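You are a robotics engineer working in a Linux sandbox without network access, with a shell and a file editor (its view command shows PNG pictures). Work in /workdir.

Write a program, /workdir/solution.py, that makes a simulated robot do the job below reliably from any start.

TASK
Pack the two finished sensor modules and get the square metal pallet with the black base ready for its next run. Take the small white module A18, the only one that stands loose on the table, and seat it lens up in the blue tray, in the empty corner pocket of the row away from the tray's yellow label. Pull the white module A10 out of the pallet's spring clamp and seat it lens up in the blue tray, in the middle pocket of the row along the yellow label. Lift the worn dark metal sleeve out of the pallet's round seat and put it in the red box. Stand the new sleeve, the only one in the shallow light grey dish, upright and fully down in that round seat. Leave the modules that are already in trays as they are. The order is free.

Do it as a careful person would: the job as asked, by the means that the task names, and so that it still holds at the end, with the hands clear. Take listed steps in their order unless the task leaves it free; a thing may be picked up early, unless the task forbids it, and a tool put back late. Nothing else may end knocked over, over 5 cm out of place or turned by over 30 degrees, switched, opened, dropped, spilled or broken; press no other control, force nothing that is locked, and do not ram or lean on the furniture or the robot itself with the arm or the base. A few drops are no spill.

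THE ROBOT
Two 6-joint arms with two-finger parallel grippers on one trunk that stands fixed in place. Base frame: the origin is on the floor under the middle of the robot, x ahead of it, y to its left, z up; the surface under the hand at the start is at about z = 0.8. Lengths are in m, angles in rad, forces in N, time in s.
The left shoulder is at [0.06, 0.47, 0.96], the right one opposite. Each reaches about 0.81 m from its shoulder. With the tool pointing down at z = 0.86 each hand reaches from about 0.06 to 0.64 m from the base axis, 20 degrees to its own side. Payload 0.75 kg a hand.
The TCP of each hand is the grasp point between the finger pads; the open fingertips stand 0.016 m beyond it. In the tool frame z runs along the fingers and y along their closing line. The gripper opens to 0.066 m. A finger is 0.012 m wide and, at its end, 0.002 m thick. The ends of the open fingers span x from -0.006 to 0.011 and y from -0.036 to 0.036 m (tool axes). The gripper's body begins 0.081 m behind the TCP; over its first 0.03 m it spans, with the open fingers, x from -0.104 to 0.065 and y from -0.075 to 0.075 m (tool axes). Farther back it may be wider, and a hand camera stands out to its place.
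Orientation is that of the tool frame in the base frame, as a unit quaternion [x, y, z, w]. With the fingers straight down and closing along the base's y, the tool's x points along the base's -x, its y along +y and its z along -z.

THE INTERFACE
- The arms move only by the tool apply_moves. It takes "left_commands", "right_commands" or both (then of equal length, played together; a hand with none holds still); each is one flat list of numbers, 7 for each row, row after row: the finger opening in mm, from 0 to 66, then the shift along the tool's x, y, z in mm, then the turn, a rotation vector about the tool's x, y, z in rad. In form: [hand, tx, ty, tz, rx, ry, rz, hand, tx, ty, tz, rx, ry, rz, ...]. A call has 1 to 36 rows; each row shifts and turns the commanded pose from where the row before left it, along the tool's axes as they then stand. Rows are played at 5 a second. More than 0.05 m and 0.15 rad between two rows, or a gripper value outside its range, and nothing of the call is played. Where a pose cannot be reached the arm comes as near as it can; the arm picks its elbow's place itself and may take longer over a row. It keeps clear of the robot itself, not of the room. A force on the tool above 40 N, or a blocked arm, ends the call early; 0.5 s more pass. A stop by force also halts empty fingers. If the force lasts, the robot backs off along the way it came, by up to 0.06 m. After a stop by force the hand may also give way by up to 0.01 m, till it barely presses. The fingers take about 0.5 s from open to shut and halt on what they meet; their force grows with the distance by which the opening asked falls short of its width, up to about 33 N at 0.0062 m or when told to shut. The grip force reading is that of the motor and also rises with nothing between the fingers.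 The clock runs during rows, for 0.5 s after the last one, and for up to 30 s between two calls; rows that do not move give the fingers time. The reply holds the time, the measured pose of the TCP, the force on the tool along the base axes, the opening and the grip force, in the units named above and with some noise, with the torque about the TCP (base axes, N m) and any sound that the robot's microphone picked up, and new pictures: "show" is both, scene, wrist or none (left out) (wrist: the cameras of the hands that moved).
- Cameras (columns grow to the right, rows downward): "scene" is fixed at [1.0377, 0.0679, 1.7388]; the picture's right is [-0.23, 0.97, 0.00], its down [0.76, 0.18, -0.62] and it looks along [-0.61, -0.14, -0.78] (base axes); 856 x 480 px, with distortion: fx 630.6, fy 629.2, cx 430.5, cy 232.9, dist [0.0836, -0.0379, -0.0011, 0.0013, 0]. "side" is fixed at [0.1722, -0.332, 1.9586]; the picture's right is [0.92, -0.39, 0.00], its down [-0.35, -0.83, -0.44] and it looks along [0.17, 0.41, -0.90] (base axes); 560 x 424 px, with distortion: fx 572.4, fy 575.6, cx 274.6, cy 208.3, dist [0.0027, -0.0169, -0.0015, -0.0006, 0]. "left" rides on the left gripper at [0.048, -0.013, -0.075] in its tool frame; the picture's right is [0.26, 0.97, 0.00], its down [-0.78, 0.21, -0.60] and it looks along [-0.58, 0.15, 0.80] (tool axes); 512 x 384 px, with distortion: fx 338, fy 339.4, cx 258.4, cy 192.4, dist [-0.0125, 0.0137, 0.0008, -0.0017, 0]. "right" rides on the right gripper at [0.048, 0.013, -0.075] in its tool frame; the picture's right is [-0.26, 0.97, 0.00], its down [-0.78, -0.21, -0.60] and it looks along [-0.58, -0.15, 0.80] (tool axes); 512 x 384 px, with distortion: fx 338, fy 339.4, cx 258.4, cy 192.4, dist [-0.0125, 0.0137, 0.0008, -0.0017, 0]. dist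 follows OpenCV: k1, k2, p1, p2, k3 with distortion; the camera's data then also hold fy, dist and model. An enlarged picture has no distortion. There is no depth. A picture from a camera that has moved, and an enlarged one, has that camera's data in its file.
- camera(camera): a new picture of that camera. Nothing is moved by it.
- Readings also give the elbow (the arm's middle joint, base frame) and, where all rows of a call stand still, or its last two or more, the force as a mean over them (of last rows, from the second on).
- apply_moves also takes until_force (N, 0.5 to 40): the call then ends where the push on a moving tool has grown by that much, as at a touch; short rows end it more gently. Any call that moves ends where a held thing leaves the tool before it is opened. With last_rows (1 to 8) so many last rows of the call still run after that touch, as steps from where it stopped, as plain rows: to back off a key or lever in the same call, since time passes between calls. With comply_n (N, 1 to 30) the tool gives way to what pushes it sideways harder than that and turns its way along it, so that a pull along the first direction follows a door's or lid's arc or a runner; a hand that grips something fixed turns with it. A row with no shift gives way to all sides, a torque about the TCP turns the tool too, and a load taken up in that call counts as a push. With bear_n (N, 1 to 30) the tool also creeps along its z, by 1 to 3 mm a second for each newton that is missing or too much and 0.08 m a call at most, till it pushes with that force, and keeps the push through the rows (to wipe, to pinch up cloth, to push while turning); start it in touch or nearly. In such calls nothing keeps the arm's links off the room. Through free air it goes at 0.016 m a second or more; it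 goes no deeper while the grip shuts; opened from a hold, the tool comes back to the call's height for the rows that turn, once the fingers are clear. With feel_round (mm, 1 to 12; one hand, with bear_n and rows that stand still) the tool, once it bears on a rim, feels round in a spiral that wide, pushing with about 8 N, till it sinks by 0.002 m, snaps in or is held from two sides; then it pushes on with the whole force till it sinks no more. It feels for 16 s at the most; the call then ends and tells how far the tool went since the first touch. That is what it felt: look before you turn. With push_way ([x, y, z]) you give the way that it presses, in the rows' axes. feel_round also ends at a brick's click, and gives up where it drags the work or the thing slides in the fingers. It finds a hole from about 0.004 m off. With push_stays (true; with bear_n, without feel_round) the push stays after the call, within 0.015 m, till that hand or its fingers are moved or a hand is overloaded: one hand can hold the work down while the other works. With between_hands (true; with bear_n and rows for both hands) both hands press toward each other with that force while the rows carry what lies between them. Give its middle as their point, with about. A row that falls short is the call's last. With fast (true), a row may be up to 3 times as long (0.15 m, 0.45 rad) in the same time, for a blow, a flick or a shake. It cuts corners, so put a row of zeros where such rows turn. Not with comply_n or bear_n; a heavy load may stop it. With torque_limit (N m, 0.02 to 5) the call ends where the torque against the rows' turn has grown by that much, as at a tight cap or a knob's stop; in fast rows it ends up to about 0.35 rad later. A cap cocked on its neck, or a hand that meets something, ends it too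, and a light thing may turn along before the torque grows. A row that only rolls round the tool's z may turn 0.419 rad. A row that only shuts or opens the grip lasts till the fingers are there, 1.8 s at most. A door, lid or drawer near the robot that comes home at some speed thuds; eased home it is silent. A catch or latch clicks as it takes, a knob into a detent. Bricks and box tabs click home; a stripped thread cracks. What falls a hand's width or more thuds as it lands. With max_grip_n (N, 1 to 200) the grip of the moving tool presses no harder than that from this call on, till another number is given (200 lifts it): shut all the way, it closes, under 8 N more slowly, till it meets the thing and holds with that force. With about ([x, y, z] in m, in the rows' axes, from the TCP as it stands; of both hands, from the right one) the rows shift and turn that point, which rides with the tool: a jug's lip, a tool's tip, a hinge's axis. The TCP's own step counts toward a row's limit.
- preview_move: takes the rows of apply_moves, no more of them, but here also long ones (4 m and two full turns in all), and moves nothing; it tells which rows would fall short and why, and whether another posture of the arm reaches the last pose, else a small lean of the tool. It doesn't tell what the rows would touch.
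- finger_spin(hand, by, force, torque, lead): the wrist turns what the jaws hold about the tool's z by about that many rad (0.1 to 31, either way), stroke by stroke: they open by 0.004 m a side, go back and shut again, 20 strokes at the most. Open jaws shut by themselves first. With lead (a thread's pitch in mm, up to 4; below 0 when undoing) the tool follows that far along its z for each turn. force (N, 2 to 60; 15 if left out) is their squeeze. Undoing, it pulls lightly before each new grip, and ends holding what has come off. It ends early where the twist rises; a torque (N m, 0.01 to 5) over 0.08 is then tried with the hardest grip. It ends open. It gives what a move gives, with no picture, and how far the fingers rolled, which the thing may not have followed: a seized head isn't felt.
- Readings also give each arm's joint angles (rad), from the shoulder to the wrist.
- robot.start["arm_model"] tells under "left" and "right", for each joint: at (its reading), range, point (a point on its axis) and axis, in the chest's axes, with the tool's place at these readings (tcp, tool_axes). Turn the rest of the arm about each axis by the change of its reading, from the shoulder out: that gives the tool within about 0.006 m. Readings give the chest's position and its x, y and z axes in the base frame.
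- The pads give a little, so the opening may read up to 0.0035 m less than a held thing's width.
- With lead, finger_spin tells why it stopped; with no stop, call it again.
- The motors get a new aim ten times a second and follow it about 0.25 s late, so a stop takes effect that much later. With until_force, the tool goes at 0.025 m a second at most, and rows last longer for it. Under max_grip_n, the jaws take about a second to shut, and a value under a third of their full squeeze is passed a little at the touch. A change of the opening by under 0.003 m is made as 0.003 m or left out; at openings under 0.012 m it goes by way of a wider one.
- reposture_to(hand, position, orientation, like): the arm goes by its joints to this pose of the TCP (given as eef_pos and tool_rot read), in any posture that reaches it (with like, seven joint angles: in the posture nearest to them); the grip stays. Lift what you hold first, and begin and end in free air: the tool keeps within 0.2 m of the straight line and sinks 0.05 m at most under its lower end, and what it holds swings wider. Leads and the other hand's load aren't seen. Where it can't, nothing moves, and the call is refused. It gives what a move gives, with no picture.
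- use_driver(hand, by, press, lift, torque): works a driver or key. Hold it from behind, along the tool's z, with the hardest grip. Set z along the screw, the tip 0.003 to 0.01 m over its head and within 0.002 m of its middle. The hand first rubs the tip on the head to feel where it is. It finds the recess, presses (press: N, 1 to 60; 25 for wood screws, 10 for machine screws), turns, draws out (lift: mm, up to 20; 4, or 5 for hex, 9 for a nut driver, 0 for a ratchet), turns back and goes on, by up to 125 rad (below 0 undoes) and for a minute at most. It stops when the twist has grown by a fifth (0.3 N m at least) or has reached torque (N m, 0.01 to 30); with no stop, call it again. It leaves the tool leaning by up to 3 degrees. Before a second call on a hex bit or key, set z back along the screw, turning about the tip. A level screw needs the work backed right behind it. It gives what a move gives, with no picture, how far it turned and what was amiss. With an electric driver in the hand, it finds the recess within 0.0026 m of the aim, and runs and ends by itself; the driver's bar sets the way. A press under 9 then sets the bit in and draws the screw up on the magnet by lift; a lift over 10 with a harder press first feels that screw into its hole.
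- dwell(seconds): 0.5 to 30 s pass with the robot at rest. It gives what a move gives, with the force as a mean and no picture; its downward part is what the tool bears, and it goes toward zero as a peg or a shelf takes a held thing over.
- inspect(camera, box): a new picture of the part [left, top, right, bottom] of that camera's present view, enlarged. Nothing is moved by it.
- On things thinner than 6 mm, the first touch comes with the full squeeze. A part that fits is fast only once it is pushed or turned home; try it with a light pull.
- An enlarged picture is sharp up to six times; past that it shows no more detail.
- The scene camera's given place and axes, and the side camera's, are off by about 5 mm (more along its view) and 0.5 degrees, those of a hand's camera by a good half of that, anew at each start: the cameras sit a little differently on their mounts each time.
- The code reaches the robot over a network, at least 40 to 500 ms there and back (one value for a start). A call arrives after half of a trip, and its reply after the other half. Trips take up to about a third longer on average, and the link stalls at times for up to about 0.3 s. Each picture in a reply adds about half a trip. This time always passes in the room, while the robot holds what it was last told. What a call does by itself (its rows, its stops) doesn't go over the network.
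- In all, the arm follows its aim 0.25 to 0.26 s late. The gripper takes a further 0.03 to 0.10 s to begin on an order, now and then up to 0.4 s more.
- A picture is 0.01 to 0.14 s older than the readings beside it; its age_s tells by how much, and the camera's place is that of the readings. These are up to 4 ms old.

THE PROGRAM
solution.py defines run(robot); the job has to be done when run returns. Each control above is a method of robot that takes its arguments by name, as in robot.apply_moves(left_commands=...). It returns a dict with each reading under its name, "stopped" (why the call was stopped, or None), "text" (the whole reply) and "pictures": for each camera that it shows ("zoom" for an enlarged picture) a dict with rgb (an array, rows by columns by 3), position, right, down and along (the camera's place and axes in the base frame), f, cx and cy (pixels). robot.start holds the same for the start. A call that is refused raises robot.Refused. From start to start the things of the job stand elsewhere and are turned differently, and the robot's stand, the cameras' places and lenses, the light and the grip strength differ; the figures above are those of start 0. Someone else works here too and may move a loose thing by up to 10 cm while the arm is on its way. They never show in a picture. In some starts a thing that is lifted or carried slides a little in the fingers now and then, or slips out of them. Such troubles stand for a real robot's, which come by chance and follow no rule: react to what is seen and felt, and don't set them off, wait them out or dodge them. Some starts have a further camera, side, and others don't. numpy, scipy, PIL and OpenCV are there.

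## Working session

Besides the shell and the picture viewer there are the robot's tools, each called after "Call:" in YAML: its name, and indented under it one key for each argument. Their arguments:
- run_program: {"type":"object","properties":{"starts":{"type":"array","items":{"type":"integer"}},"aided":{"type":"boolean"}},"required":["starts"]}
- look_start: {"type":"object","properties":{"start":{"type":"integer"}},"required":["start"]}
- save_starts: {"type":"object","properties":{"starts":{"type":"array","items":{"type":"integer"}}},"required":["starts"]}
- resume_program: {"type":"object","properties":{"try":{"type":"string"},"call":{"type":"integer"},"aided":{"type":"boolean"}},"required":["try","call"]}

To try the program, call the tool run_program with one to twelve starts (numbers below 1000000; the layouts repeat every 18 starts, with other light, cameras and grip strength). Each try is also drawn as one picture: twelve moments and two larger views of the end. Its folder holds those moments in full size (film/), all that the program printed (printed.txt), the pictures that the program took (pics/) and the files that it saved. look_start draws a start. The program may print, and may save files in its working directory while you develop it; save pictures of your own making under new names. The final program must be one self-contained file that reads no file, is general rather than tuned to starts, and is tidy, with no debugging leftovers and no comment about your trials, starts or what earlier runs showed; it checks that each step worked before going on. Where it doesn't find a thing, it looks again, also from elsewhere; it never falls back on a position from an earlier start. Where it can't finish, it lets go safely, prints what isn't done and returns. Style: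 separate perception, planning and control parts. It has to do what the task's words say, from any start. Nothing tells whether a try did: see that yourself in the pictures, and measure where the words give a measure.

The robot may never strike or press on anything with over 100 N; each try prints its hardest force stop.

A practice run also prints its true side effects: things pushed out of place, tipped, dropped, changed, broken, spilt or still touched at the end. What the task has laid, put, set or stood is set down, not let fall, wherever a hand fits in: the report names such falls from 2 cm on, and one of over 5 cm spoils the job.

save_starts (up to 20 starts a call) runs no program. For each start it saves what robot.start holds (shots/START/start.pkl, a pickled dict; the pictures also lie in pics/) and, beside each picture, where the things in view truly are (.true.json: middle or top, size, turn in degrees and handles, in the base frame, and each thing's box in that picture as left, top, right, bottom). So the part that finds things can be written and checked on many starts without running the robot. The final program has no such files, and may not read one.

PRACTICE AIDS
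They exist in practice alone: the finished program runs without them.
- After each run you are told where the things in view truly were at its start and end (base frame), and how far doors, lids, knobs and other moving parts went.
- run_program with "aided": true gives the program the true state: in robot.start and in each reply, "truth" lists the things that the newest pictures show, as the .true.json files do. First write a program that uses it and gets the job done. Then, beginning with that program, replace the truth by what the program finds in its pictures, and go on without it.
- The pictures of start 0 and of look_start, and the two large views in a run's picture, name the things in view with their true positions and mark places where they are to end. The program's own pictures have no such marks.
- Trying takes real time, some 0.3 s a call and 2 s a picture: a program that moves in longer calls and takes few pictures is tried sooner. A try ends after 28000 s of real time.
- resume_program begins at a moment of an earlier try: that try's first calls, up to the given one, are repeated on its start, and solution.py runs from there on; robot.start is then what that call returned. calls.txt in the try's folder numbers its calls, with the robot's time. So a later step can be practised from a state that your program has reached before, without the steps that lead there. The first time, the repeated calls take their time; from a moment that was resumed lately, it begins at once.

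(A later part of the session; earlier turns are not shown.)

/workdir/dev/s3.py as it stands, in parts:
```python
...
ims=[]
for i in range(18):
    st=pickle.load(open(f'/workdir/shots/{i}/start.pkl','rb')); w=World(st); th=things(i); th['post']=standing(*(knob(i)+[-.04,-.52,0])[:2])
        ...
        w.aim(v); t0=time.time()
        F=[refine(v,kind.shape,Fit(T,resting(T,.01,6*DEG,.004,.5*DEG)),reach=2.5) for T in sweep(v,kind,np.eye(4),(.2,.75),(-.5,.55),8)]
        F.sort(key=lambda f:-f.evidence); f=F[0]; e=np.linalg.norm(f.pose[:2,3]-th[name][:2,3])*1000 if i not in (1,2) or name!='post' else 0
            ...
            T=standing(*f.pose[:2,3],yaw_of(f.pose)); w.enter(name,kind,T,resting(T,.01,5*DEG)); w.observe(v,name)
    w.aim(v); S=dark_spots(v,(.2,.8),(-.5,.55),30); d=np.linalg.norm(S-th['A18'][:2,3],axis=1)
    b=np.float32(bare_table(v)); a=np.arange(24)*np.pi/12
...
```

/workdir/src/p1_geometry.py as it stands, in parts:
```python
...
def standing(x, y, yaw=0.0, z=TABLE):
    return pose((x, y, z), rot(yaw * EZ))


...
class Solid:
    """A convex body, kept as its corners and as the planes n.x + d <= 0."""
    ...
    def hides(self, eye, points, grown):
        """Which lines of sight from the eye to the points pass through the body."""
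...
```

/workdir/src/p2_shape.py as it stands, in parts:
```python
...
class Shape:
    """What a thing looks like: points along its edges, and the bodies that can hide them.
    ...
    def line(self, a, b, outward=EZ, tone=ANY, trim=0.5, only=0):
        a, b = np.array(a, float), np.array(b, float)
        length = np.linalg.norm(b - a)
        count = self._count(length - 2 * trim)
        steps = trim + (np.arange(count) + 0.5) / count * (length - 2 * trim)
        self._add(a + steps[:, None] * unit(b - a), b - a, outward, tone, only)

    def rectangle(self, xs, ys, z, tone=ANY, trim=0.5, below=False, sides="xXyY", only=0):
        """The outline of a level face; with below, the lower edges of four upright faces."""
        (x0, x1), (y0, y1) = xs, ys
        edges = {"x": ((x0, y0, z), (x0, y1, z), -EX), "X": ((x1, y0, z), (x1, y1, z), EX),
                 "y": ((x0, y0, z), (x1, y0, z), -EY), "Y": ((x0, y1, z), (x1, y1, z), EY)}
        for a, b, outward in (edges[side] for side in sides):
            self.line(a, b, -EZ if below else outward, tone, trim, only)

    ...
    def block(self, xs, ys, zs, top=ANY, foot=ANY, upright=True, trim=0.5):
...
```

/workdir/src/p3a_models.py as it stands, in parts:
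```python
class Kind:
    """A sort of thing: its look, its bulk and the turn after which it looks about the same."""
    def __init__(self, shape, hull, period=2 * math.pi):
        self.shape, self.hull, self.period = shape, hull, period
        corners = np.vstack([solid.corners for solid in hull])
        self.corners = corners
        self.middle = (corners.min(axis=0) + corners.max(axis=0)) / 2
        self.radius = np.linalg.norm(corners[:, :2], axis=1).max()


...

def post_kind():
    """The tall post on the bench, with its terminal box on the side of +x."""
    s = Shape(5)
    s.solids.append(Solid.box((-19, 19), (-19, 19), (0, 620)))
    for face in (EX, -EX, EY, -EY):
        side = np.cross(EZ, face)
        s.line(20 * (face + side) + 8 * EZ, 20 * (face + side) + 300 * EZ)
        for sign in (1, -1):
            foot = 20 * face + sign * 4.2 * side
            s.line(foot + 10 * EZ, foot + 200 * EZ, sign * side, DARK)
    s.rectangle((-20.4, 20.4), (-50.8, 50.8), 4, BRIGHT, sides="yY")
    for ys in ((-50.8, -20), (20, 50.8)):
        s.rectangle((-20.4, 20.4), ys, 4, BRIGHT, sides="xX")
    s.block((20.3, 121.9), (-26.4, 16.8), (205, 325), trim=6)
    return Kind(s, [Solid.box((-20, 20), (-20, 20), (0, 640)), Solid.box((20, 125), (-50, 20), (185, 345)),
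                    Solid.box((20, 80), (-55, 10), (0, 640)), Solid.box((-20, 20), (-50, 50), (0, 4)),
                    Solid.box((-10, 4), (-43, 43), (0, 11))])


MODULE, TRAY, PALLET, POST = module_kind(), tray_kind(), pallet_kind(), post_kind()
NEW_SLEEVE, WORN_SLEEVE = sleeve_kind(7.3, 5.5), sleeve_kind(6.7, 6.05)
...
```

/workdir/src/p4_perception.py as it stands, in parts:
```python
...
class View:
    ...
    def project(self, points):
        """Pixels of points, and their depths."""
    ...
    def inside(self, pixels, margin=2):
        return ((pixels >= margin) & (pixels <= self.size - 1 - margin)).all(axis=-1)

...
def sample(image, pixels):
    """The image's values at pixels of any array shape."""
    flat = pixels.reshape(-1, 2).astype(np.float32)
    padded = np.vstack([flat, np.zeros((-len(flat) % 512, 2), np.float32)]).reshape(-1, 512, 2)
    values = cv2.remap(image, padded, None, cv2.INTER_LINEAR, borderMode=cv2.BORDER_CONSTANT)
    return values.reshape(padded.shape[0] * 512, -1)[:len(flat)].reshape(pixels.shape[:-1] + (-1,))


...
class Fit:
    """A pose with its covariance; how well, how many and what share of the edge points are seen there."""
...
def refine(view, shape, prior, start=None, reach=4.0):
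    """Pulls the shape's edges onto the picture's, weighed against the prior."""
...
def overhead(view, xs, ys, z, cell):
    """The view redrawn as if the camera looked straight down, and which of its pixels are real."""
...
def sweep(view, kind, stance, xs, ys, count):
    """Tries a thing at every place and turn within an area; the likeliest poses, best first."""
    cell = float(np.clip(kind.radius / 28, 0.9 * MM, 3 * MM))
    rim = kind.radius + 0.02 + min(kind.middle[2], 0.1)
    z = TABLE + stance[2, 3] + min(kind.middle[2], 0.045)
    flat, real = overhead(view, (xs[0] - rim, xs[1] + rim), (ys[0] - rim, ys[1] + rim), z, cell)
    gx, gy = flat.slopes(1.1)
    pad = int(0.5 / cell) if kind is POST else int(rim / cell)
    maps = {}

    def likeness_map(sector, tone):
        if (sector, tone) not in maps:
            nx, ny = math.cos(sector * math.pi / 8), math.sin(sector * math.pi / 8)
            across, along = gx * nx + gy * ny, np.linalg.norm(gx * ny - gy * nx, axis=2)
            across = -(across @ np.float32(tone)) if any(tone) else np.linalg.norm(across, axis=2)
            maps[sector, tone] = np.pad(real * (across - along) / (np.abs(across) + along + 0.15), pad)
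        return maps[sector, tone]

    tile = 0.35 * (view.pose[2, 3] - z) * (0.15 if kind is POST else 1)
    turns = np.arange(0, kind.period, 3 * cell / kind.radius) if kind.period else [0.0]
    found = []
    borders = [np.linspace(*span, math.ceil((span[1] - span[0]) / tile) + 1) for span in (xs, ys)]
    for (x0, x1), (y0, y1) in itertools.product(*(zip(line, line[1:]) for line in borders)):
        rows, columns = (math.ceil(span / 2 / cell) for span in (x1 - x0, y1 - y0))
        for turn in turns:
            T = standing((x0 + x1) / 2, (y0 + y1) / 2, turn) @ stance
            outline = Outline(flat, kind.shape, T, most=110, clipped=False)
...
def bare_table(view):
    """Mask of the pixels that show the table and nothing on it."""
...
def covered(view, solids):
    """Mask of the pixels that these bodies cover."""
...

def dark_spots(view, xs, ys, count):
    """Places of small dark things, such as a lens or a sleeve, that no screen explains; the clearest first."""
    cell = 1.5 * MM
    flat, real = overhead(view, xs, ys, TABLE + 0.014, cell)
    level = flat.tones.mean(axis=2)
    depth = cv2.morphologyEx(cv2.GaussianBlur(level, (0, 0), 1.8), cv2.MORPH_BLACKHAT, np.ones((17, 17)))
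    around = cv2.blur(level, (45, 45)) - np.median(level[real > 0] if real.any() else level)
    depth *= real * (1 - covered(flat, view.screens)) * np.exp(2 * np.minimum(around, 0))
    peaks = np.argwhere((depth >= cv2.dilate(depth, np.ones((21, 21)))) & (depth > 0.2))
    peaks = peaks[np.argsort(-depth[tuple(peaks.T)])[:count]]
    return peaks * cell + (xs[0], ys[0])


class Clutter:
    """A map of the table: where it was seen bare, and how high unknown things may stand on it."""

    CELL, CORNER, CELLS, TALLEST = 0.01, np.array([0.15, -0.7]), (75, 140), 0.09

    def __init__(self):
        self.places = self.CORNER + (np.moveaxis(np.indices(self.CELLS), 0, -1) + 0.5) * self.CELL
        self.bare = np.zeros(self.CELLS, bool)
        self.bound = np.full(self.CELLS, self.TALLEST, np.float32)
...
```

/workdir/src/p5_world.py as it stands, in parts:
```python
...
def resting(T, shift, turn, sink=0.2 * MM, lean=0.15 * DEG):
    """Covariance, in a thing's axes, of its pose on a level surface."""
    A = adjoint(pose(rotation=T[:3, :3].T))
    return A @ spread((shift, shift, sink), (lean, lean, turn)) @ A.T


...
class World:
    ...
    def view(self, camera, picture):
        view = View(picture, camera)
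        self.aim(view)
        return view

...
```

```bash
kill -- -$(cat /tmp/bash_jobs.1000/3082aaee1a7b/pid); cd /workdir && python3 - <<'E'
p='/workdir/src/p3a_models.py'; s=open(p).read()
a=s.index('def post_kind'); b=s.index('MODULE, TRAY')
s=s[:a]+'''def post_foot(height):
    s = Shape(4)
    s.solids.append(Solid.box((-19, 19), (-19, 19), (0, 620)))
    for face in (EX, -EX, EY, -EY):
        side = np.cross(EZ, face)
        s.line(20 * (face + side) + 8 * EZ, 20 * (face + side) + height * EZ)
        for sign in (1, -1):
            foot = 20 * face + sign * 4.2 * side
            s.line(foot + 10 * EZ, foot + height * EZ, sign * side, DARK)
    s.spacing = 1.5
    s.rectangle((-20.4, 20.4), (-50.8, 50.8), 4, BRIGHT, sides="yY")
    for sign in (1, -1):
        s.rectangle((-20.4, 20.4), sorted((sign * 20, sign * 50.8)), 4, BRIGHT, sides="xX")
    return s


def post_kind():
    """The tall post on the bench, with its terminal box on the side of +x."""
    s = post_foot(160)
    s.spacing = 4
    s.block((20.3, 121.9), (-26.4, 16.8), (205, 325), trim=6)
    kind = Kind(s, [Solid.box((-20, 20), (-20, 20), (0, 640)), Solid.box((20, 125), (-50, 20), (185, 345)),
                    Solid.box((20, 80), (-55, 10), (0, 640)), Solid.box((-20, 20), (-50, 50), (0, 4)),
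                    Solid.box((-10, 4), (-43, 43), (0, 11))])
    kind.sought = Kind(post_foot(40), [Solid.box((-20, 20), (-50, 50), (0, 20))], math.pi)
    return kind


'''+s[b:]
s=s.replace('''        self.shape, self.hull, self.period = shape, hull, period
        corners''','''        self.shape, self.hull, self.period = shape, hull, period
        self.sought = self
        corners''')
open(p,'w').write(s)
p='/workdir/src/p4_perception.py'; s=open(p).read()
s=s.replace("pad = int(0.5 / cell) if kind is POST else int(rim / cell)","pad = int(rim / cell)")
s=s.replace(" * (0.15 if kind is POST else 1)","")
s=s.replace("    rim = kind.radius + 0.02 + min(kind.middle[2], 0.1)\n    z = TABLE + stance[2, 3] + min(kind.middle[2], 0.045)","    rim = kind.radius + 0.02 + kind.middle[2]\n    z = TABLE + stance[2, 3] + kind.middle[2]")
a=s.index('def dark_spots'); b=s.index('class Clutter')
s=s[:a]+'''def bare_around(view, bare, places):
    """For each place, the share of a ring round it that shows bare table, of what no screen hides."""
    angles = np.arange(24) * math.pi / 12
    ring = np.asarray(places)[:, None, :2] + 0.036 * np.c_[np.cos(angles), np.sin(angles)]
    pixels, _ = view.project(np.dstack([ring, np.full(ring.shape[:2], TABLE)]))
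    open_ = view.inside(pixels) & (sample(np.float32(covered(view, view.screens)), pixels)[..., 0] < 0.5)
    return (sample(np.float32(bare), pixels)[..., 0] * open_).sum(axis=1) / (open_.sum(axis=1) + 3)


def dark_spots(view, xs, ys):
    """Places and strengths of small dark things, such as a lens or a sleeve, that no screen explains."""
    cell = 1.5 * MM
    flat, real = overhead(view, xs, ys, TABLE + 0.014, cell)
    level = cv2.GaussianBlur(flat.tones.mean(axis=2), (0, 0), 1.8)
    depth = cv2.morphologyEx(level, cv2.MORPH_BLACKHAT, np.ones((17, 17)))
    depth *= real * (1 - covered(flat, view.screens))
    peaks = np.argwhere((depth >= cv2.dilate(depth, np.ones((21, 21)))) & (depth > 0.2))
    return peaks * cell + (xs[0], ys[0]), depth[tuple(peaks.T)]


'''+s[b:]
open(p,'w').write(s)
p='/workdir/dev/s3.py'; s=open(p).read()
s=s.replace("F=[refine(v,kind.shape,Fit(T,resting(T,.01,6*DEG,.004,.5*DEG)),reach=2.5) for T in sweep(v,kind,np.eye(4),(.2,.75),(-.5,.55),8)]","C=[T@standing(0,0,a,0) for T in sweep(v,kind.sought,np.eye(4),(.2,.75),(-.5,.55),8) for a in (np.arange(0,kind.period,kind.sought.period))]\n        F=[refine(v,kind.shape,Fit(T,resting(T,.01,6*DEG,.004,.5*DEG)),reach=2.5) for T in C]")
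a=s.index("    w.aim(v); S=")
s=s[:a]+'''    w.aim(v); S,g=dark_spots(v,(.2,.8),(-.5,.55)); fr=bare_around(v,bare_table(v),S); r=np.argsort(-np.minimum(g,.6)*fr**2); S=S[r]
    d=np.linalg.norm(S-th['A18'][:2,3],axis=1); k=d.argmin(); print(i,' '.join(o[2:]),'A18 #%d %.0f'%(k,d.min()*1000),'bare %.2f g %.2f'%(fr[r][k],g[r][k]),'%.1fs'%(time.time()-t0),flush=True)
'''
s=s.replace("for i in range(18)","for i in range(int(sys.argv[1]),18,2)")
open(p,'w').write(s)
E
cd dev && export OMP_NUM_THREADS=1 OPENBLAS_NUM_THREADS=1 && (python3 s3.py 0 & python3 s3.py 1; wait) | sort -n
```

```text
0 pallet 0.49/0.21  tray 0.47/0.36  box 0.72/0.25  dish 0.36/-0.01  post 0.62/0.16  A18 #0 7 bare 0.89 g 0.54 3.7s
1 pallet 0.54/0.28  tray 0.44/0.10  box 0.57/0.33  dish 0.44/0.06  post 0.63/0.35  A18 #0 15 bare 0.89 g 0.65 4.1s
2 pallet 0.52/0.21  tray 0.48/0.14  box 0.58/0.24  dish 0.48/0.05  post 0.60/0.26  A18 #0 8 bare 0.89 g 0.55 3.6s
3 pallet 0.38/0.21  tray 0.36/0.02  box 0.67/0.25  dish 0.25/0.09  post 0.07/0.03 WRONG A18 #0 2 bare 0.89 g 0.66 3.1s
4 pallet 0.47/0.21  tray 0.35/0.22  box 0.52/0.32  dish 0.15/0.04  post 0.55/0.11  A18 #0 4 bare 0.89 g 0.92 3.7s
5 pallet 0.57/0.24  tray 0.44/0.18  box 0.71/0.33  dish 0.16/0.16 WRONG post 0.61/0.13  A18 #0 6 bare 0.89 g 0.65 2.6s
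6 pallet 0.55/0.21  tray 0.46/0.08  box 0.58/0.26  dish 0.30/0.12  post 0.56/0.26  A18 #7 14 bare 0.67 g 0.75 2.9s
7 pallet 0.49/0.19  tray 0.33/0.02  box 0.53/0.37  dish 0.43/0.13  post 0.61/0.13  A18 #0 12 bare 0.89 g 0.66 3.0s
8 pallet 0.54/0.22  tray 0.50/0.04  box 0.66/0.32  dish 0.43/0.13  post 0.50/0.21  A18 #0 10 bare 0.89 g 0.56 2.9s
9 pallet 0.49/0.26  tray 0.50/0.20  box 0.61/0.40  dish 0.45/0.03  post 0.66/0.22  A18 #0 3 bare 0.89 g 0.82 3.1s
10 pallet 0.53/0.20  tray 0.42/0.31  box 0.65/0.29  dish 0.51/0.12  post 0.62/0.31  A18 #0 10 bare 0.89 g 0.85 3.1s
11 pallet 0.54/0.18  tray 0.40/0.05  box 0.51/0.31  dish 0.32/0.04  post 0.60/0.19  A18 #0 4 bare 0.89 g 0.66 3.5s
12 pallet 0.54/0.24  tray 0.47/0.17  box 0.70/0.31  dish 0.53/0.15  post 0.28/0.15 WRONG A18 #0 5 bare 0.89 g 0.70 3.2s
13 pallet 0.54/0.25  tray 0.50/0.07  box 0.74/0.31  dish 0.55/0.14  post 0.63/0.28  A18 #6 10 bare 0.77 g 0.53 3.8s
14 pallet 0.58/0.25  tray 0.46/0.14  box 0.70/0.29  dish 0.44/0.18  post 0.57/0.13  A18 #0 12 bare 0.80 g 0.76 3.7s
15 pallet 0.50/0.18  tray 0.42/0.05  box 0.69/0.22  dish 0.05/0.03 WRONG post 0.62/0.14  A18 #1 15 bare 0.74 g 0.82 3.8s
16 pallet 0.51/0.21  tray 0.51/0.08  box 0.71/0.41  dish 0.46/0.09  post 0.65/0.18  A18 #0 9 bare 0.88 g 0.87 3.8s
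17 pallet 0.55/0.19  tray 0.45/0.07  box 0.65/0.26  dish 0.35/0.07  post 0.52/0.32  A18 #7 11 bare 0.63 g 0.75 3.5s
```

```bash
cd /workdir && ls -la src dev && wc -l src/*.py && cat src/p1_geometry.py src/p2_shape.py
```

```text
dev:
total 136
drwxr-xr-x 2 agent agent 4096 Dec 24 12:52 .
drwxr-xr-x 9 agent agent 4096 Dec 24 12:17 ..
-rw-r--r-- 1 agent agent  533 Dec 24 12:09 an1.py
-rw-r--r-- 1 agent agent 2866 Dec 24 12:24 ba.py
-rw-r--r-- 1 agent agent 4326 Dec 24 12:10 base.py
-rw-r--r-- 1 agent agent  335 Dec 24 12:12 dump.py
-rw-r--r-- 1 agent agent 1403 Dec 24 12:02 e1.py
-rw-r--r-- 1 agent agent 1234 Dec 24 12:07 e2.py
-rw-r--r-- 1 agent agent 1144 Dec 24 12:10 e3.py
-rw-r--r-- 1 agent agent 1108 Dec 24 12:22 e4.py
-rw-r--r-- 1 agent agent  608 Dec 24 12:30 e5.py
-rw-r--r-- 1 agent agent  821 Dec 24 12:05 kin0.py
-rw-r--r-- 1 agent agent 1953 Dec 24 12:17 lib.py
-rw-r--r-- 1 agent agent 2547 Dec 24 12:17 m1.py
-rw-r--r-- 1 agent agent 2352 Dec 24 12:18 m2.py
-rw-r--r-- 1 agent agent  513 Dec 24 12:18 m3.py
-rw-r--r-- 1 agent agent 6378 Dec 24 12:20 m4.py
-rw-r--r-- 1 agent agent 2118 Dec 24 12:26 m5.py
-rw-r--r-- 1 agent agent 2122 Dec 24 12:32 m6.py
-rw-r--r-- 1 agent agent 1444 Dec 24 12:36 m7.py
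-rw-r--r-- 1 agent agent 4668 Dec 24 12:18 module.pkl
-rw-r--r-- 1 agent agent  825 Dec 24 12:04 mont.py
-rw-r--r-- 1 agent agent 1008 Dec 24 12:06 reach.py
-rw-r--r-- 1 agent agent 1117 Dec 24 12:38 s1.py
-rw-r--r-- 1 agent agent 1239 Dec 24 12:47 s2.py
-rw-r--r-- 1 agent agent 1536 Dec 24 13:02 s3.py
-rw-r--r-- 1 agent agent 1764 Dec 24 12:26 t1.py
-rw-r--r-- 1 agent agent 1259 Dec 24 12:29 t2.py
-rw-r--r-- 1 agent agent 1208 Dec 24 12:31 t3.py
-rw-r--r-- 1 agent agent  762 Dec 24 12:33 t4.py
-rw-r--r-- 1 agent agent 1425 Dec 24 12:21 tray.pkl

src:
total 68
drwxr-xr-x 2 agent agent  4096 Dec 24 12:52 .
drwxr-xr-x 9 agent agent  4096 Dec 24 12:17 ..
-rw-r--r-- 1 agent agent  3950 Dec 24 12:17 p1_geometry.py
-rw-r--r-- 1 agent agent  4146 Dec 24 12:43 p2_shape.py
-rw-r--r-- 1 agent agent  9430 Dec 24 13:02 p3a_models.py
-rw-r--r-- 1 agent agent  2985 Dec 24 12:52 p3b_kinematics.py
-rw-r--r-- 1 agent agent 18944 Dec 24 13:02 p4_perception.py
-rw-r--r-- 1 agent agent  9235 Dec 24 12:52 p5_world.py
  131 src/p1_geometry.py
   92 src/p2_shape.py
  191 src/p3a_models.py
   66 src/p3b_kinematics.py
  361 src/p4_perception.py
  212 src/p5_world.py
 1053 total
"""Packs two sensor modules into the blue tray and changes the sleeve of the pallet.

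Parts: geometry, shapes of the things, perception, planning, control, the job.
Poses are 4x4 matrices. The shapes are written in millimetres, all else in metres.
"""
import itertools
import math

import cv2
import numpy as np
from scipy.spatial import ConvexHull
from scipy.spatial.transform import Rotation

MM = 0.001
DEG = math.pi / 180
TABLE = 0.8
EX, EY, EZ = np.eye(3)


# ======================================================================== geometry

def unit(v):
    v = np.asarray(v, float)
    return v / (np.linalg.norm(v, axis=-1, keepdims=True) + 1e-12)


def rot(vector):
    return cv2.Rodrigues(np.asarray(vector, float))[0]


def rotvec(matrix):
    return Rotation.from_matrix(matrix).as_rotvec()


def pose(position=(0, 0, 0), rotation=np.eye(3)):
    T = np.eye(4)
    T[:3, :3], T[:3, 3] = rotation, position
    return T


def standing(x, y, yaw=0.0, z=TABLE):
    return pose((x, y, z), rot(yaw * EZ))


def inverse(T):
    return pose(-T[:3, :3].T @ T[:3, 3], T[:3, :3].T)


def apply(T, points):
    return np.asarray(points, float) @ T[:3, :3].T + T[:3, 3]


def shifted(T, shift):
    return pose(shift) @ T


def twist(step):
    """The small motion (shift, turn) as a pose."""
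    return pose(step[:3], rot(step[3:]))


def difference(A, B):
    """The motion (shift, turn), in the axes of A, that leads from A to B."""
    D = inverse(A) @ B
    return np.concatenate([D[:3, 3], rotvec(D[:3, :3])])


def adjoint(T):
    """Carries a small motion from the frame T into the frame that T is given in."""
    R = T[:3, :3]
    A = np.zeros((6, 6))
    A[:3, :3] = A[3:, 3:] = R
    A[:3, 3:] = np.cross(T[:3, 3], R.T).T
    return A


def spread(shift, turn):
    """Covariance of a small motion with these standard deviations."""
    return np.diag(np.concatenate([np.broadcast_to(shift, 3), np.broadcast_to(turn, 3)]) ** 2)


def yaw_of(T):
    return math.atan2(T[1, 0], T[0, 0])


def angle_between(a, b):
    return math.acos(float(np.clip(unit(a) @ unit(b), -1, 1)))


def wrap(angle):
    return (angle + math.pi) % (2 * math.pi) - math.pi


class Solid:
    """A convex body, kept as its corners and as the planes n.x + d <= 0."""

    def __init__(self, corners, planes=None):
        self.corners = np.asarray(corners, float)
        if planes is None:
            planes = ConvexHull(self.corners).equations
            planes = planes[np.unique(planes.round(5) + 0.0, axis=0, return_index=True)[1]]
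        self.planes = planes

    @staticmethod
    def box(xs, ys, zs):
        return Solid(np.array(list(itertools.product(xs, ys, zs))) * MM)

    @staticmethod
    def round(x, y, radius, zs, top_radius=None):
        angles = np.arange(16) * math.pi / 8
        rings = zip(zs, (radius, top_radius or radius))
        return Solid(np.array([(x + r * math.cos(a), y + r * math.sin(a), z)
                               for z, r in rings for a in angles]) * MM)

    def moved(self, T):
        normals = self.planes[:, :3] @ T[:3, :3].T
        return Solid(apply(T, self.corners), np.c_[normals, self.planes[:, 3] - normals @ T[:3, 3]])

    def distance(self, points):
        """Distance of points from the body (a lower bound near its edges; below 0 inside)."""
        return (points @ self.planes[:, :3].T + self.planes[:, 3]).max(axis=-1)

    def hides(self, eye, points, grown):
        """Which lines of sight from the eye to the points pass through the body."""
        at_eye = self.planes[:, :3] @ eye + self.planes[:, 3] - grown
        at_points = points @ self.planes[:, :3].T + self.planes[:, 3] - grown
        slope = at_points - at_eye
        crossing = -at_eye / np.where(np.abs(slope) < 1e-12, 1e-12, slope)
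        enters = np.where(slope < 0, crossing, 0).max(axis=1)
        leaves = np.where(slope >= 0, crossing, 1).min(axis=1)
        return np.maximum(enters, 0) < np.minimum(leaves, 1)


# ======================================================================== shapes

# How the colour (log RGB) inside an edge differs from the colour outside; zeros if not known.
ANY = np.zeros(3)
BRIGHT = unit([1, 1, 1])
DARK = -BRIGHT
GREEN = unit([-0.8, 0.7, -0.1])
DEEP_GREEN = unit([-1, -0.4, -0.7])
BLUE = unit([-1, -0.2, 0.7])
YELLOW = unit([1, 0.5, -0.8])
RED = unit([0.5, -0.8, -0.8])
# Some edges only show where their outward side faces the eye, others only where it faces away.
NEAR, FAR = 1, -1


class Shape:
    """What a thing looks like: points along its edges, and the bodies that can hide them.

    Each edge keeps the `detail` in force when it was added: how wide the feature is that it bounds.
    """

    def __init__(self, spacing):
        self.spacing = spacing
        self.detail = 100
        self.rows = np.zeros((0, 14))
        self.solids = []
        self.barrels = []

    @staticmethod
    def _rows(points, along, outward, tone, only=0, detail=100):
        parts = np.broadcast_arrays(points * MM, unit(along), unit(outward), tone)
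        return np.c_[np.hstack(parts), np.tile((only, detail * MM), (len(points), 1))]

    def _add(self, *edge):
        self.rows = np.vstack([self.rows, self._rows(*edge, self.detail)])

    def _count(self, length):
        return max(2, round(length / self.spacing))

    def line(self, a, b, outward=EZ, tone=ANY, trim=0.5, only=0):
        a, b = np.array(a, float), np.array(b, float)
        length = np.linalg.norm(b - a)
        count = self._count(length - 2 * trim)
        steps = trim + (np.arange(count) + 0.5) / count * (length - 2 * trim)
        self._add(a + steps[:, None] * unit(b - a), b - a, outward, tone, only)

    def rectangle(self, xs, ys, z, tone=ANY, trim=0.5, below=False, sides="xXyY", only=0):
        """The outline of a level face; with below, the lower edges of four upright faces."""
        (x0, x1), (y0, y1) = xs, ys
        edges = {"x": ((x0, y0, z), (x0, y1, z), -EX), "X": ((x1, y0, z), (x1, y1, z), EX),
                 "y": ((x0, y0, z), (x1, y0, z), -EY), "Y": ((x0, y1, z), (x1, y1, z), EY)}
        for a, b, outward in (edges[side] for side in sides):
            self.line(a, b, -EZ if below else outward, tone, trim, only)

    def circle(self, x, y, z, radius, tone=ANY, only=0):
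        count = max(8, self._count(2 * math.pi * radius))
        angles = np.arange(count) * 2 * math.pi / count
        radial = np.c_[np.cos(angles), np.sin(angles), np.zeros(count)]
        self._add((x, y, z) + radius * radial, np.cross(EZ, radial), radial, tone, only)

    def block(self, xs, ys, zs, top=ANY, foot=ANY, upright=True, trim=0.5):
        self.solids.append(Solid.box(xs, ys, zs))
        if top is not None:
            self.rectangle(xs, ys, zs[1], top, trim)
        if foot is not None:
            self.rectangle(xs, ys, zs[0], foot, trim, below=True)
        if upright:
            for x, y in itertools.product(xs, ys):
                self.line((x, y, zs[0]), (x, y, zs[1]), EX, ANY, trim)

    def barrel(self, x, y, radius, zs, tone=ANY):
        """An upright cylinder, whose outline depends on where it is seen from."""
        self.solids.append(Solid.round(x, y, radius, zs))
        self.barrels.append((np.array([x, y, 0.0]) * MM, radius * MM, zs, tone))

    def edges_from(self, eye):
        """Rows of (point, direction, outward, tone, near or far, detail) as seen from the eye."""
        rows = [self.rows]
        for centre, radius, (z0, z1), tone in self.barrels:
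            toward = (eye - centre) * (1, 1, 0)
            cosine = radius / max(np.linalg.norm(toward), 1e-6)
            if cosine > 0.7:
                continue
            count = self._count(z1 - z0)
            heights = z0 + (np.arange(count) + 0.5) / count * (z1 - z0)
            for sine in (math.sqrt(1 - cosine ** 2), -math.sqrt(1 - cosine ** 2)):
                outward = cosine * unit(toward) + sine * np.cross(EZ, unit(toward))
                points = (centre + radius * outward) / MM + heights[:, None] * EZ
                rows.append(self._rows(points, EZ, outward, tone))
        return np.vstack(rows)
```

```bash
cd /workdir && cat src/p3a_models.py src/p3b_kinematics.py
```

```text
class Kind:
    """A sort of thing: its look, its bulk and the turn after which it looks about the same."""

    def __init__(self, shape, hull, period=2 * math.pi):
        self.shape, self.hull, self.period = shape, hull, period
        self.sought = self
        corners = np.vstack([solid.corners for solid in hull])
        self.corners = corners
        self.middle = (corners.min(axis=0) + corners.max(axis=0)) / 2
        self.radius = np.linalg.norm(corners[:, :2], axis=1).max()


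def module_kind():
    """The origin is in the middle of the foot, and x points to the end with the lens."""
    s, lens = Shape(1.0), 3.56
    s.solids += [Solid.box((-17, 17), (-11, 11), (0, 3.4)), Solid.box((-15.8, 15.8), (-9.6, 9.6), (3.4, 10.5)),
                 Solid.round(lens, 0, 8.2, (11, 14.5), 7.4), Solid.box((7.5, 13.5), (0.5, 5), (13, 25))]
    s.rectangle((-17, 17), (-10.8, 10.8), 0.25, GREEN, below=True, sides="xXY")
    s.rectangle((-16.3, 16.3), (-10.9, 10.9), 3.4, -DEEP_GREEN, trim=2, below=True)
    s.rectangle((-16.45, 16.45), (-10.2, 10.2), 11.0, BRIGHT, trim=2, only=FAR)
    s.rectangle((-16.15, 16.15), (-9.9, 9.9), 10.9, BRIGHT, trim=2, only=NEAR)
    s.rectangle((-15.33, -5.51), (-9.05, -0.59), 12.13, DEEP_GREEN)
    s.rectangle((-14.07, -9.82), (-7.33, -3.18), 12.96, -GREEN)
    s.rectangle((12.5, 16.27), (-1.16, 7.08), 12.67, DARK, sides="XyY")
    s.circle(lens, 0, 12.44, 7.86, DARK, NEAR)
    s.circle(lens, 0, 15.49, 7.86, DARK, FAR)
    s.circle(lens, 0, 16.93, 7.38, DARK, NEAR)
    s.barrel(lens, 0, 4.82, (19, 26), DARK)
    s.circle(lens, 0, 25.79, 5.11, ANY, FAR)
    s.circle(lens, 0, 27, 3.83, DARK)
    return Kind(s, [Solid.box((-17, 17), (-11, 11), (0, 12)), Solid.round(lens, 0, 8, (12, 27), 5.5)])


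def sleeve_kind(rim, bore):
    s = Shape(1.0)
    s.barrel(0, 0, 7.3, (1.5, 21.5), DARK)
    s.circle(0, 0, 0.2, 7.3, DARK, NEAR)
    s.circle(0, 0, 23.2, rim, DARK, FAR)
    s.circle(0, 0, 23.0, bore, DARK)
    return Kind(s, [Solid.round(0, 0, 7.4, (0, 23.2))], period=0)


def tray_kind():
    """The yellow label lies on the side of -x."""
    s = Shape(2.5)
    s.solids.append(Solid.box((-59.5, 59.5), (-84.5, 84.5), (0, 4)))
    s.rectangle((-59.8, 59.8), (-81, 81), 4.44, BLUE, sides="xX", only=FAR)
    s.rectangle((-59.8, 59.8), (-84.9, 84.9), 1.5, BLUE, below=True)
    s.rectangle((-57, -48.8), (-23.1, 23.1), 5.75, YELLOW)
    hull = [Solid.box((-60, 60), (-85, 85), (0, 5)), Solid.box((-42, 42), (-75, 75), (5, 9))]
    for sign in (1, -1):
        hull.append(Solid.box((-59.8, 59.8), (sign * 82.1, sign * 84.9), (5, 14)))
        s.solids.append(hull[-1])
        s.line((-59.8, sign * 84.9, 14), (59.8, sign * 84.9, 14), sign * EY, BLUE, 2, FAR)
    s.detail = 2.3
    for sign in (1, -1):
        s.line((-59.8, sign * 82.1, 14), (59.8, sign * 82.1, 14), -sign * EY, BRIGHT, 2, NEAR)
    for x, y, sign in itertools.product((-27, 27), (-54, 0, 54), (1, -1)):
        for xs, ys, long_sides in ((sorted((x + sign * 12.73, x + sign * 14.9)), (y - 11.7, y + 11.7), "xX"),
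                                   ((x - 8.5, x + 8.5), sorted((y + sign * 18.52, y + sign * 21.03)), "yY")):
            s.solids.append(Solid.box(xs, ys, (5, 8)))
            s.rectangle(xs, ys, 9.0, BRIGHT, only=FAR)
            s.rectangle(xs, ys, 8.8, BRIGHT, only=NEAR)
            s.rectangle(xs, ys, 4.9, DARK, below=True, sides=long_sides)
    return Kind(s, hull)


def pallet_kind():
    """The spring clamp lies on the side of -x."""
    s = Shape(2.5)
    s.solids += [Solid.box((-80, 80), (-80, 80), (18, 44)), Solid.box((-79, 77), (-78, 78), (44, 47)),
                 Solid.box((-50, -19), (-43, 38), (47, 58)), Solid.round(21, 12, 11.2, (47, 47.5))]
    s.rectangle((-79.6, 77.3), (-78.1, 78.1), 47)
    for x, y, z, radius in ((59.8, 58.1, 47, 5.44), (12.8, -60.1, 47, 5.44), (32.5, -60.1, 47, 2.3),
                            (-36.2, -55.1, 69, 4), (-36.2, 53.2, 62, 4), (21, 12, 51.2, 8.6)):
        s.circle(x, y, z, radius, DARK)
    s.circle(21, 12, 51.2, 11.45)
    s.circle(21, 12, 47, 11.45, ANY, NEAR)
    first = len(s.solids)
    s.block((-13.3, 31.7), (-52.9, -44), (48, 54.3), foot=None, upright=False)
    s.block((-54.1, -16.4), (-64.9, -43.6), (47, 69))
    s.block((-18.7, -11.3), (-43.6, 38.2), (47, 68.1))
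    s.block((-54.1, -50.8), (-43.6, 38.2), (47, 68.1), upright=False)
    s.block((-54.1, -20.4), (38.2, 76.1), (47, 62))
    s.block((-16.1, 11.5), (52.3, 74.1), (47, 65.5), top=None, foot=BRIGHT, upright=False, trim=2)
    s.rectangle((-16.1, -5), (52.3, 74.1), 65.5, BRIGHT, 2)
    s.rectangle((0.4, 11.5), (52.3, 74.1), 65.5, BRIGHT, 2)
    return Kind(s, [Solid.box((-80, 80), (-80, 80), (0, 47)), Solid.box((-54, -12), (-44, 38), (47, 62.3)),
                    Solid.box((-54, -46), (44, 76), (47, 72)), Solid.round(21, 12, 11.5, (47, 51.2))] + s.solids[first:])


def tub_kind(x, y, height, wall, floor, tone):
    s = Shape(2.5)
    for sign in (1, -1):
        s.solids += [Solid.box((sign * (x - 2), sign * (x - 0.7)), (0.7 - y, y - 0.7), (0, height - 1)),
                     Solid.box((0.7 - x, x - 0.7), (sign * (y - 2), sign * (y - 0.7)), (0, height - 1))]
    s.rectangle((-x, x), (-y, y), height, tone, 6, only=FAR)
    s.rectangle((wall - x, x - wall), (wall - y, y - wall), height + 0.2, DARK, 4)
    if tone is BRIGHT:
        s.rectangle((-x, x), (-y, y), height + 0.5, tone, 6, only=NEAR)
    else:
        s.rectangle((-x, x), (-y, y), 0.4, tone, 6, below=True)
    hull = [Solid.box((-x, x), (-y, y), (0, floor))]
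    for sign in (1, -1):
        hull += [Solid.box((sign * (x - 3), sign * x), (-y, y), (0, height)),
                 Solid.box((-x, x), (sign * (y - 3), sign * y), (0, height))]
    return Kind(s, hull, period=math.pi)


def post_foot(height):
    s = Shape(4)
    s.solids.append(Solid.box((-19, 19), (-19, 19), (0, 620)))
    for face in (EX, -EX, EY, -EY):
        side = np.cross(EZ, face)
        s.line(20 * (face + side) + 8 * EZ, 20 * (face + side) + height * EZ)
        for sign in (1, -1):
            foot = 20 * face + sign * 4.2 * side
            s.line(foot + 10 * EZ, foot + height * EZ, sign * side, DARK)
    s.spacing = 1.5
    s.rectangle((-20.4, 20.4), (-50.8, 50.8), 4, BRIGHT, sides="yY")
    for sign in (1, -1):
        s.rectangle((-20.4, 20.4), sorted((sign * 20, sign * 50.8)), 4, BRIGHT, sides="xX")
    return s


def post_kind():
    """The tall post on the bench, with its terminal box on the side of +x."""
    s = post_foot(160)
    s.spacing = 4
    s.block((20.3, 121.9), (-26.4, 16.8), (205, 325), trim=6)
    kind = Kind(s, [Solid.box((-20, 20), (-20, 20), (0, 640)), Solid.box((20, 125), (-50, 20), (185, 345)),
                    Solid.box((20, 80), (-55, 10), (0, 640)), Solid.box((-20, 20), (-50, 50), (0, 4)),
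                    Solid.box((-10, 4), (-43, 43), (0, 11))])
    kind.sought = Kind(post_foot(40), [Solid.box((-20, 20), (-50, 50), (0, 20))], math.pi)
    return kind


MODULE, TRAY, PALLET, POST = module_kind(), tray_kind(), pallet_kind(), post_kind()
NEW_SLEEVE, WORN_SLEEVE = sleeve_kind(7.3, 5.5), sleeve_kind(6.7, 6.05)
DISH, BOX = tub_kind(55, 40, 16, 2.7, 4, BRIGHT), tub_kind(40, 55.5, 33.7, 2, 3, RED)

# Places on the things, each in the frame of its thing.
POCKETS = {(row, place): standing(row * 27 * MM, place * 54 * MM, -90 * DEG, 5 * MM)
           for row in (-1, 1) for place in (-1, 0, 1)}
CLAMP = standing(-29.9 * MM, -3.9 * MM, -90 * DEG, 58.8 * MM)
SEAT = standing(21 * MM, 12 * MM, 0, 47 * MM)
DISH_FLOOR, BOX_FLOOR = standing(0, 0, 0, 4.2 * MM), standing(0, 0, 0, 3 * MM)

# The gripper, in the tool's frame. TIP lies between the fingertips.
TIP = np.array([2.5, 0, 15.5]) * MM


def finger_solids(opening):
    solids = []
    for sign in (1, -1):
        tip = [(x, y, 15.5) for x in (-2.4, 7.5) for y in (0, 1.8)]
        knee = [(x, y, -41) for x in (-22, 19) for y in (5.5, 26)]
        root = list(itertools.product((-27, 30), (4, 26), (-44, -82)))
        for corners in (tip + knee, knee + root):
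            solids.append(Solid((np.array(corners) * MM + opening / 2 * EY) * (1, sign, 1)))
    return solids


def finger_shape(opening):
    """The outlines of the fingers as the hand's camera sees them."""
    s = Shape(1.2)
    for sign in (1, -1):
        inner, outer, back, edge, shoulder = (
            (np.array(point) + (opening / MM / 2 - 0.08) * EY) * (1, sign, 1)
            for point in ((-2.18, 0, 15.16), (7.31, 0, 15.16), (-12.9, 3.02, -14), (7.31, 3.04, 15.16),
                          (13.18, 15.82, -14)))
        s.line(inner, outer, -sign * EY, DARK, 1)
        s.line(inner, back, (-1, -sign, 0), DARK, 1)
        s.line(edge, shoulder, (1, sign, 1), DARK, 1)
    return s


def palm_solids(side):
    """The rail, the wrist, the block on its bracket and the small camera."""
    camera_y = -13 if side == "left" else 13
    rail = [(x, y, z) for z in (-81, -103) for sign in (1, -1)
            for x, y in ((-24, sign * 75), (22, sign * 75), (-34, sign * 20), (28, sign * 20))]
    block = [(x, y, z) for y in (-23, 23) for x, z in ((-104, -96), (-64, -113), (-74, -141), (-115, -123))]
    return [Solid(np.array(rail) * MM), Solid(np.array(block) * MM),
            Solid.box((-70, 24), (-20, 20), (-115, -138)), Solid.round(0, 0, 34, (-103, -215)),
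            Solid.box((42, 63), (camera_y - 10, camera_y + 10), (-74, -94))]


PLATFORM = Solid.box((-200, 172), (-610, 610), (780, 836))


# ======================================================================== kinematics

SIDES = ("left", "right")
SHOULDER = {"left": np.array([0.06, 0.47, 0.96]), "right": np.array([0.06, -0.47, 0.96])}
UPPER_ARM, FOREARM, HAND = np.array([0.05955, 0, 0.3]), 0.3, 0.1998
STRAIGHT_ELBOW = math.atan2(UPPER_ARM[0], UPPER_ARM[2])
LOWEST = np.array([-3.05, -1.81, STRAIGHT_ELBOW + 0.15, -3.05, 0.15, -3.05])
HIGHEST = np.array([3.05, 1.22, 3.1, 3.05, 2.19, 3.05])
POINTING_DOWN = np.diag([-1.0, 1.0, -1.0])


def turned(axis, angles):
    return Rotation.from_rotvec(np.reshape(angles, (-1, 1)) * axis).as_matrix().reshape(np.shape(angles) + (3, 3))


def links(side, q):
    """Poses of upper arm, forearm and tool for joint angles of any array shape."""
    q = np.moveaxis(np.asarray(q, float), -1, 0)
    frames = np.tile(np.eye(4), (3,) + q[0].shape + (1, 1))
    upper = turned(EZ, q[0]) @ turned(EY, q[1])
    fore = upper @ turned(EY, q[2])
    tool = fore @ turned(EZ, q[3]) @ turned(EY, q[4]) @ turned(EZ, q[5])
    elbow = SHOULDER[side] + upper @ UPPER_ARM
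    frames[..., :3, :3] = upper, fore, tool
    frames[0, ..., :3, 3], frames[1, ..., :3, 3] = SHOULDER[side], elbow
    frames[2, ..., :3, 3] = elbow + FOREARM * fore[..., 2] + HAND * tool[..., 2]
    return frames


def forward(side, q):
    return links(side, q)[2]


def jacobian(side, q):
    """How the tool moves, in its own axes, with each joint."""
    T = forward(side, q)
    return np.array([difference(T, moved) for moved in forward(side, q + 1e-4 * np.eye(6))]).T / 1e-4


def joints_for(side, T):
    """Joint angles, elbow up, for tool poses of any array shape; out of reach, the elbow is straight."""
    x, y, z = np.moveaxis(T[..., :3, 3] - HAND * T[..., :3, 2] - SHOULDER[side], -1, 0)
    upper = np.linalg.norm(UPPER_ARM)
    bend = np.arccos(np.clip((x * x + y * y + z * z - upper ** 2 - FOREARM ** 2) / (2 * upper * FOREARM), -1, 1))
    waist, elbow = np.arctan2(y, x), bend + STRAIGHT_ELBOW
    shoulder = (np.arctan2(np.hypot(x, y), z) - STRAIGHT_ELBOW
                - np.arctan2(FOREARM * np.sin(bend), upper + FOREARM * np.cos(bend)))
    M = np.swapaxes(turned(EZ, waist) @ turned(EY, shoulder + elbow), -1, -2) @ T[..., :3, :3]
    return np.stack([waist, shoulder, elbow, np.arctan2(M[..., 1, 2], M[..., 0, 2]),
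                     np.arccos(np.clip(M[..., 2, 2], -1, 1)), np.arctan2(M[..., 2, 1], -M[..., 2, 0])], axis=-1)


def within_limits(q, margin=0.0):
    return ((q >= LOWEST + margin) & (q <= HIGHEST - margin)).all(axis=-1)


def read_joints(side, reply):
    """The six joint angles of a reply, made finer by the reading of the tool's place."""
    q = np.array(reply[side + "_joint angles"], float)[[0, 1, 3, 4, 5, 6]]
    q *= (-1, 1, 1, -1, 1, -1) if side == "left" else 1
    T = forward(side, q)
    J = T[:3, :3] @ jacobian(side, q)[:3]
    miss = np.array(reply[side + "_eef_pos"]) - T[:3, 3]
    return q + J.T @ np.linalg.solve(J @ J.T + 0.02 * np.eye(3), miss)
```

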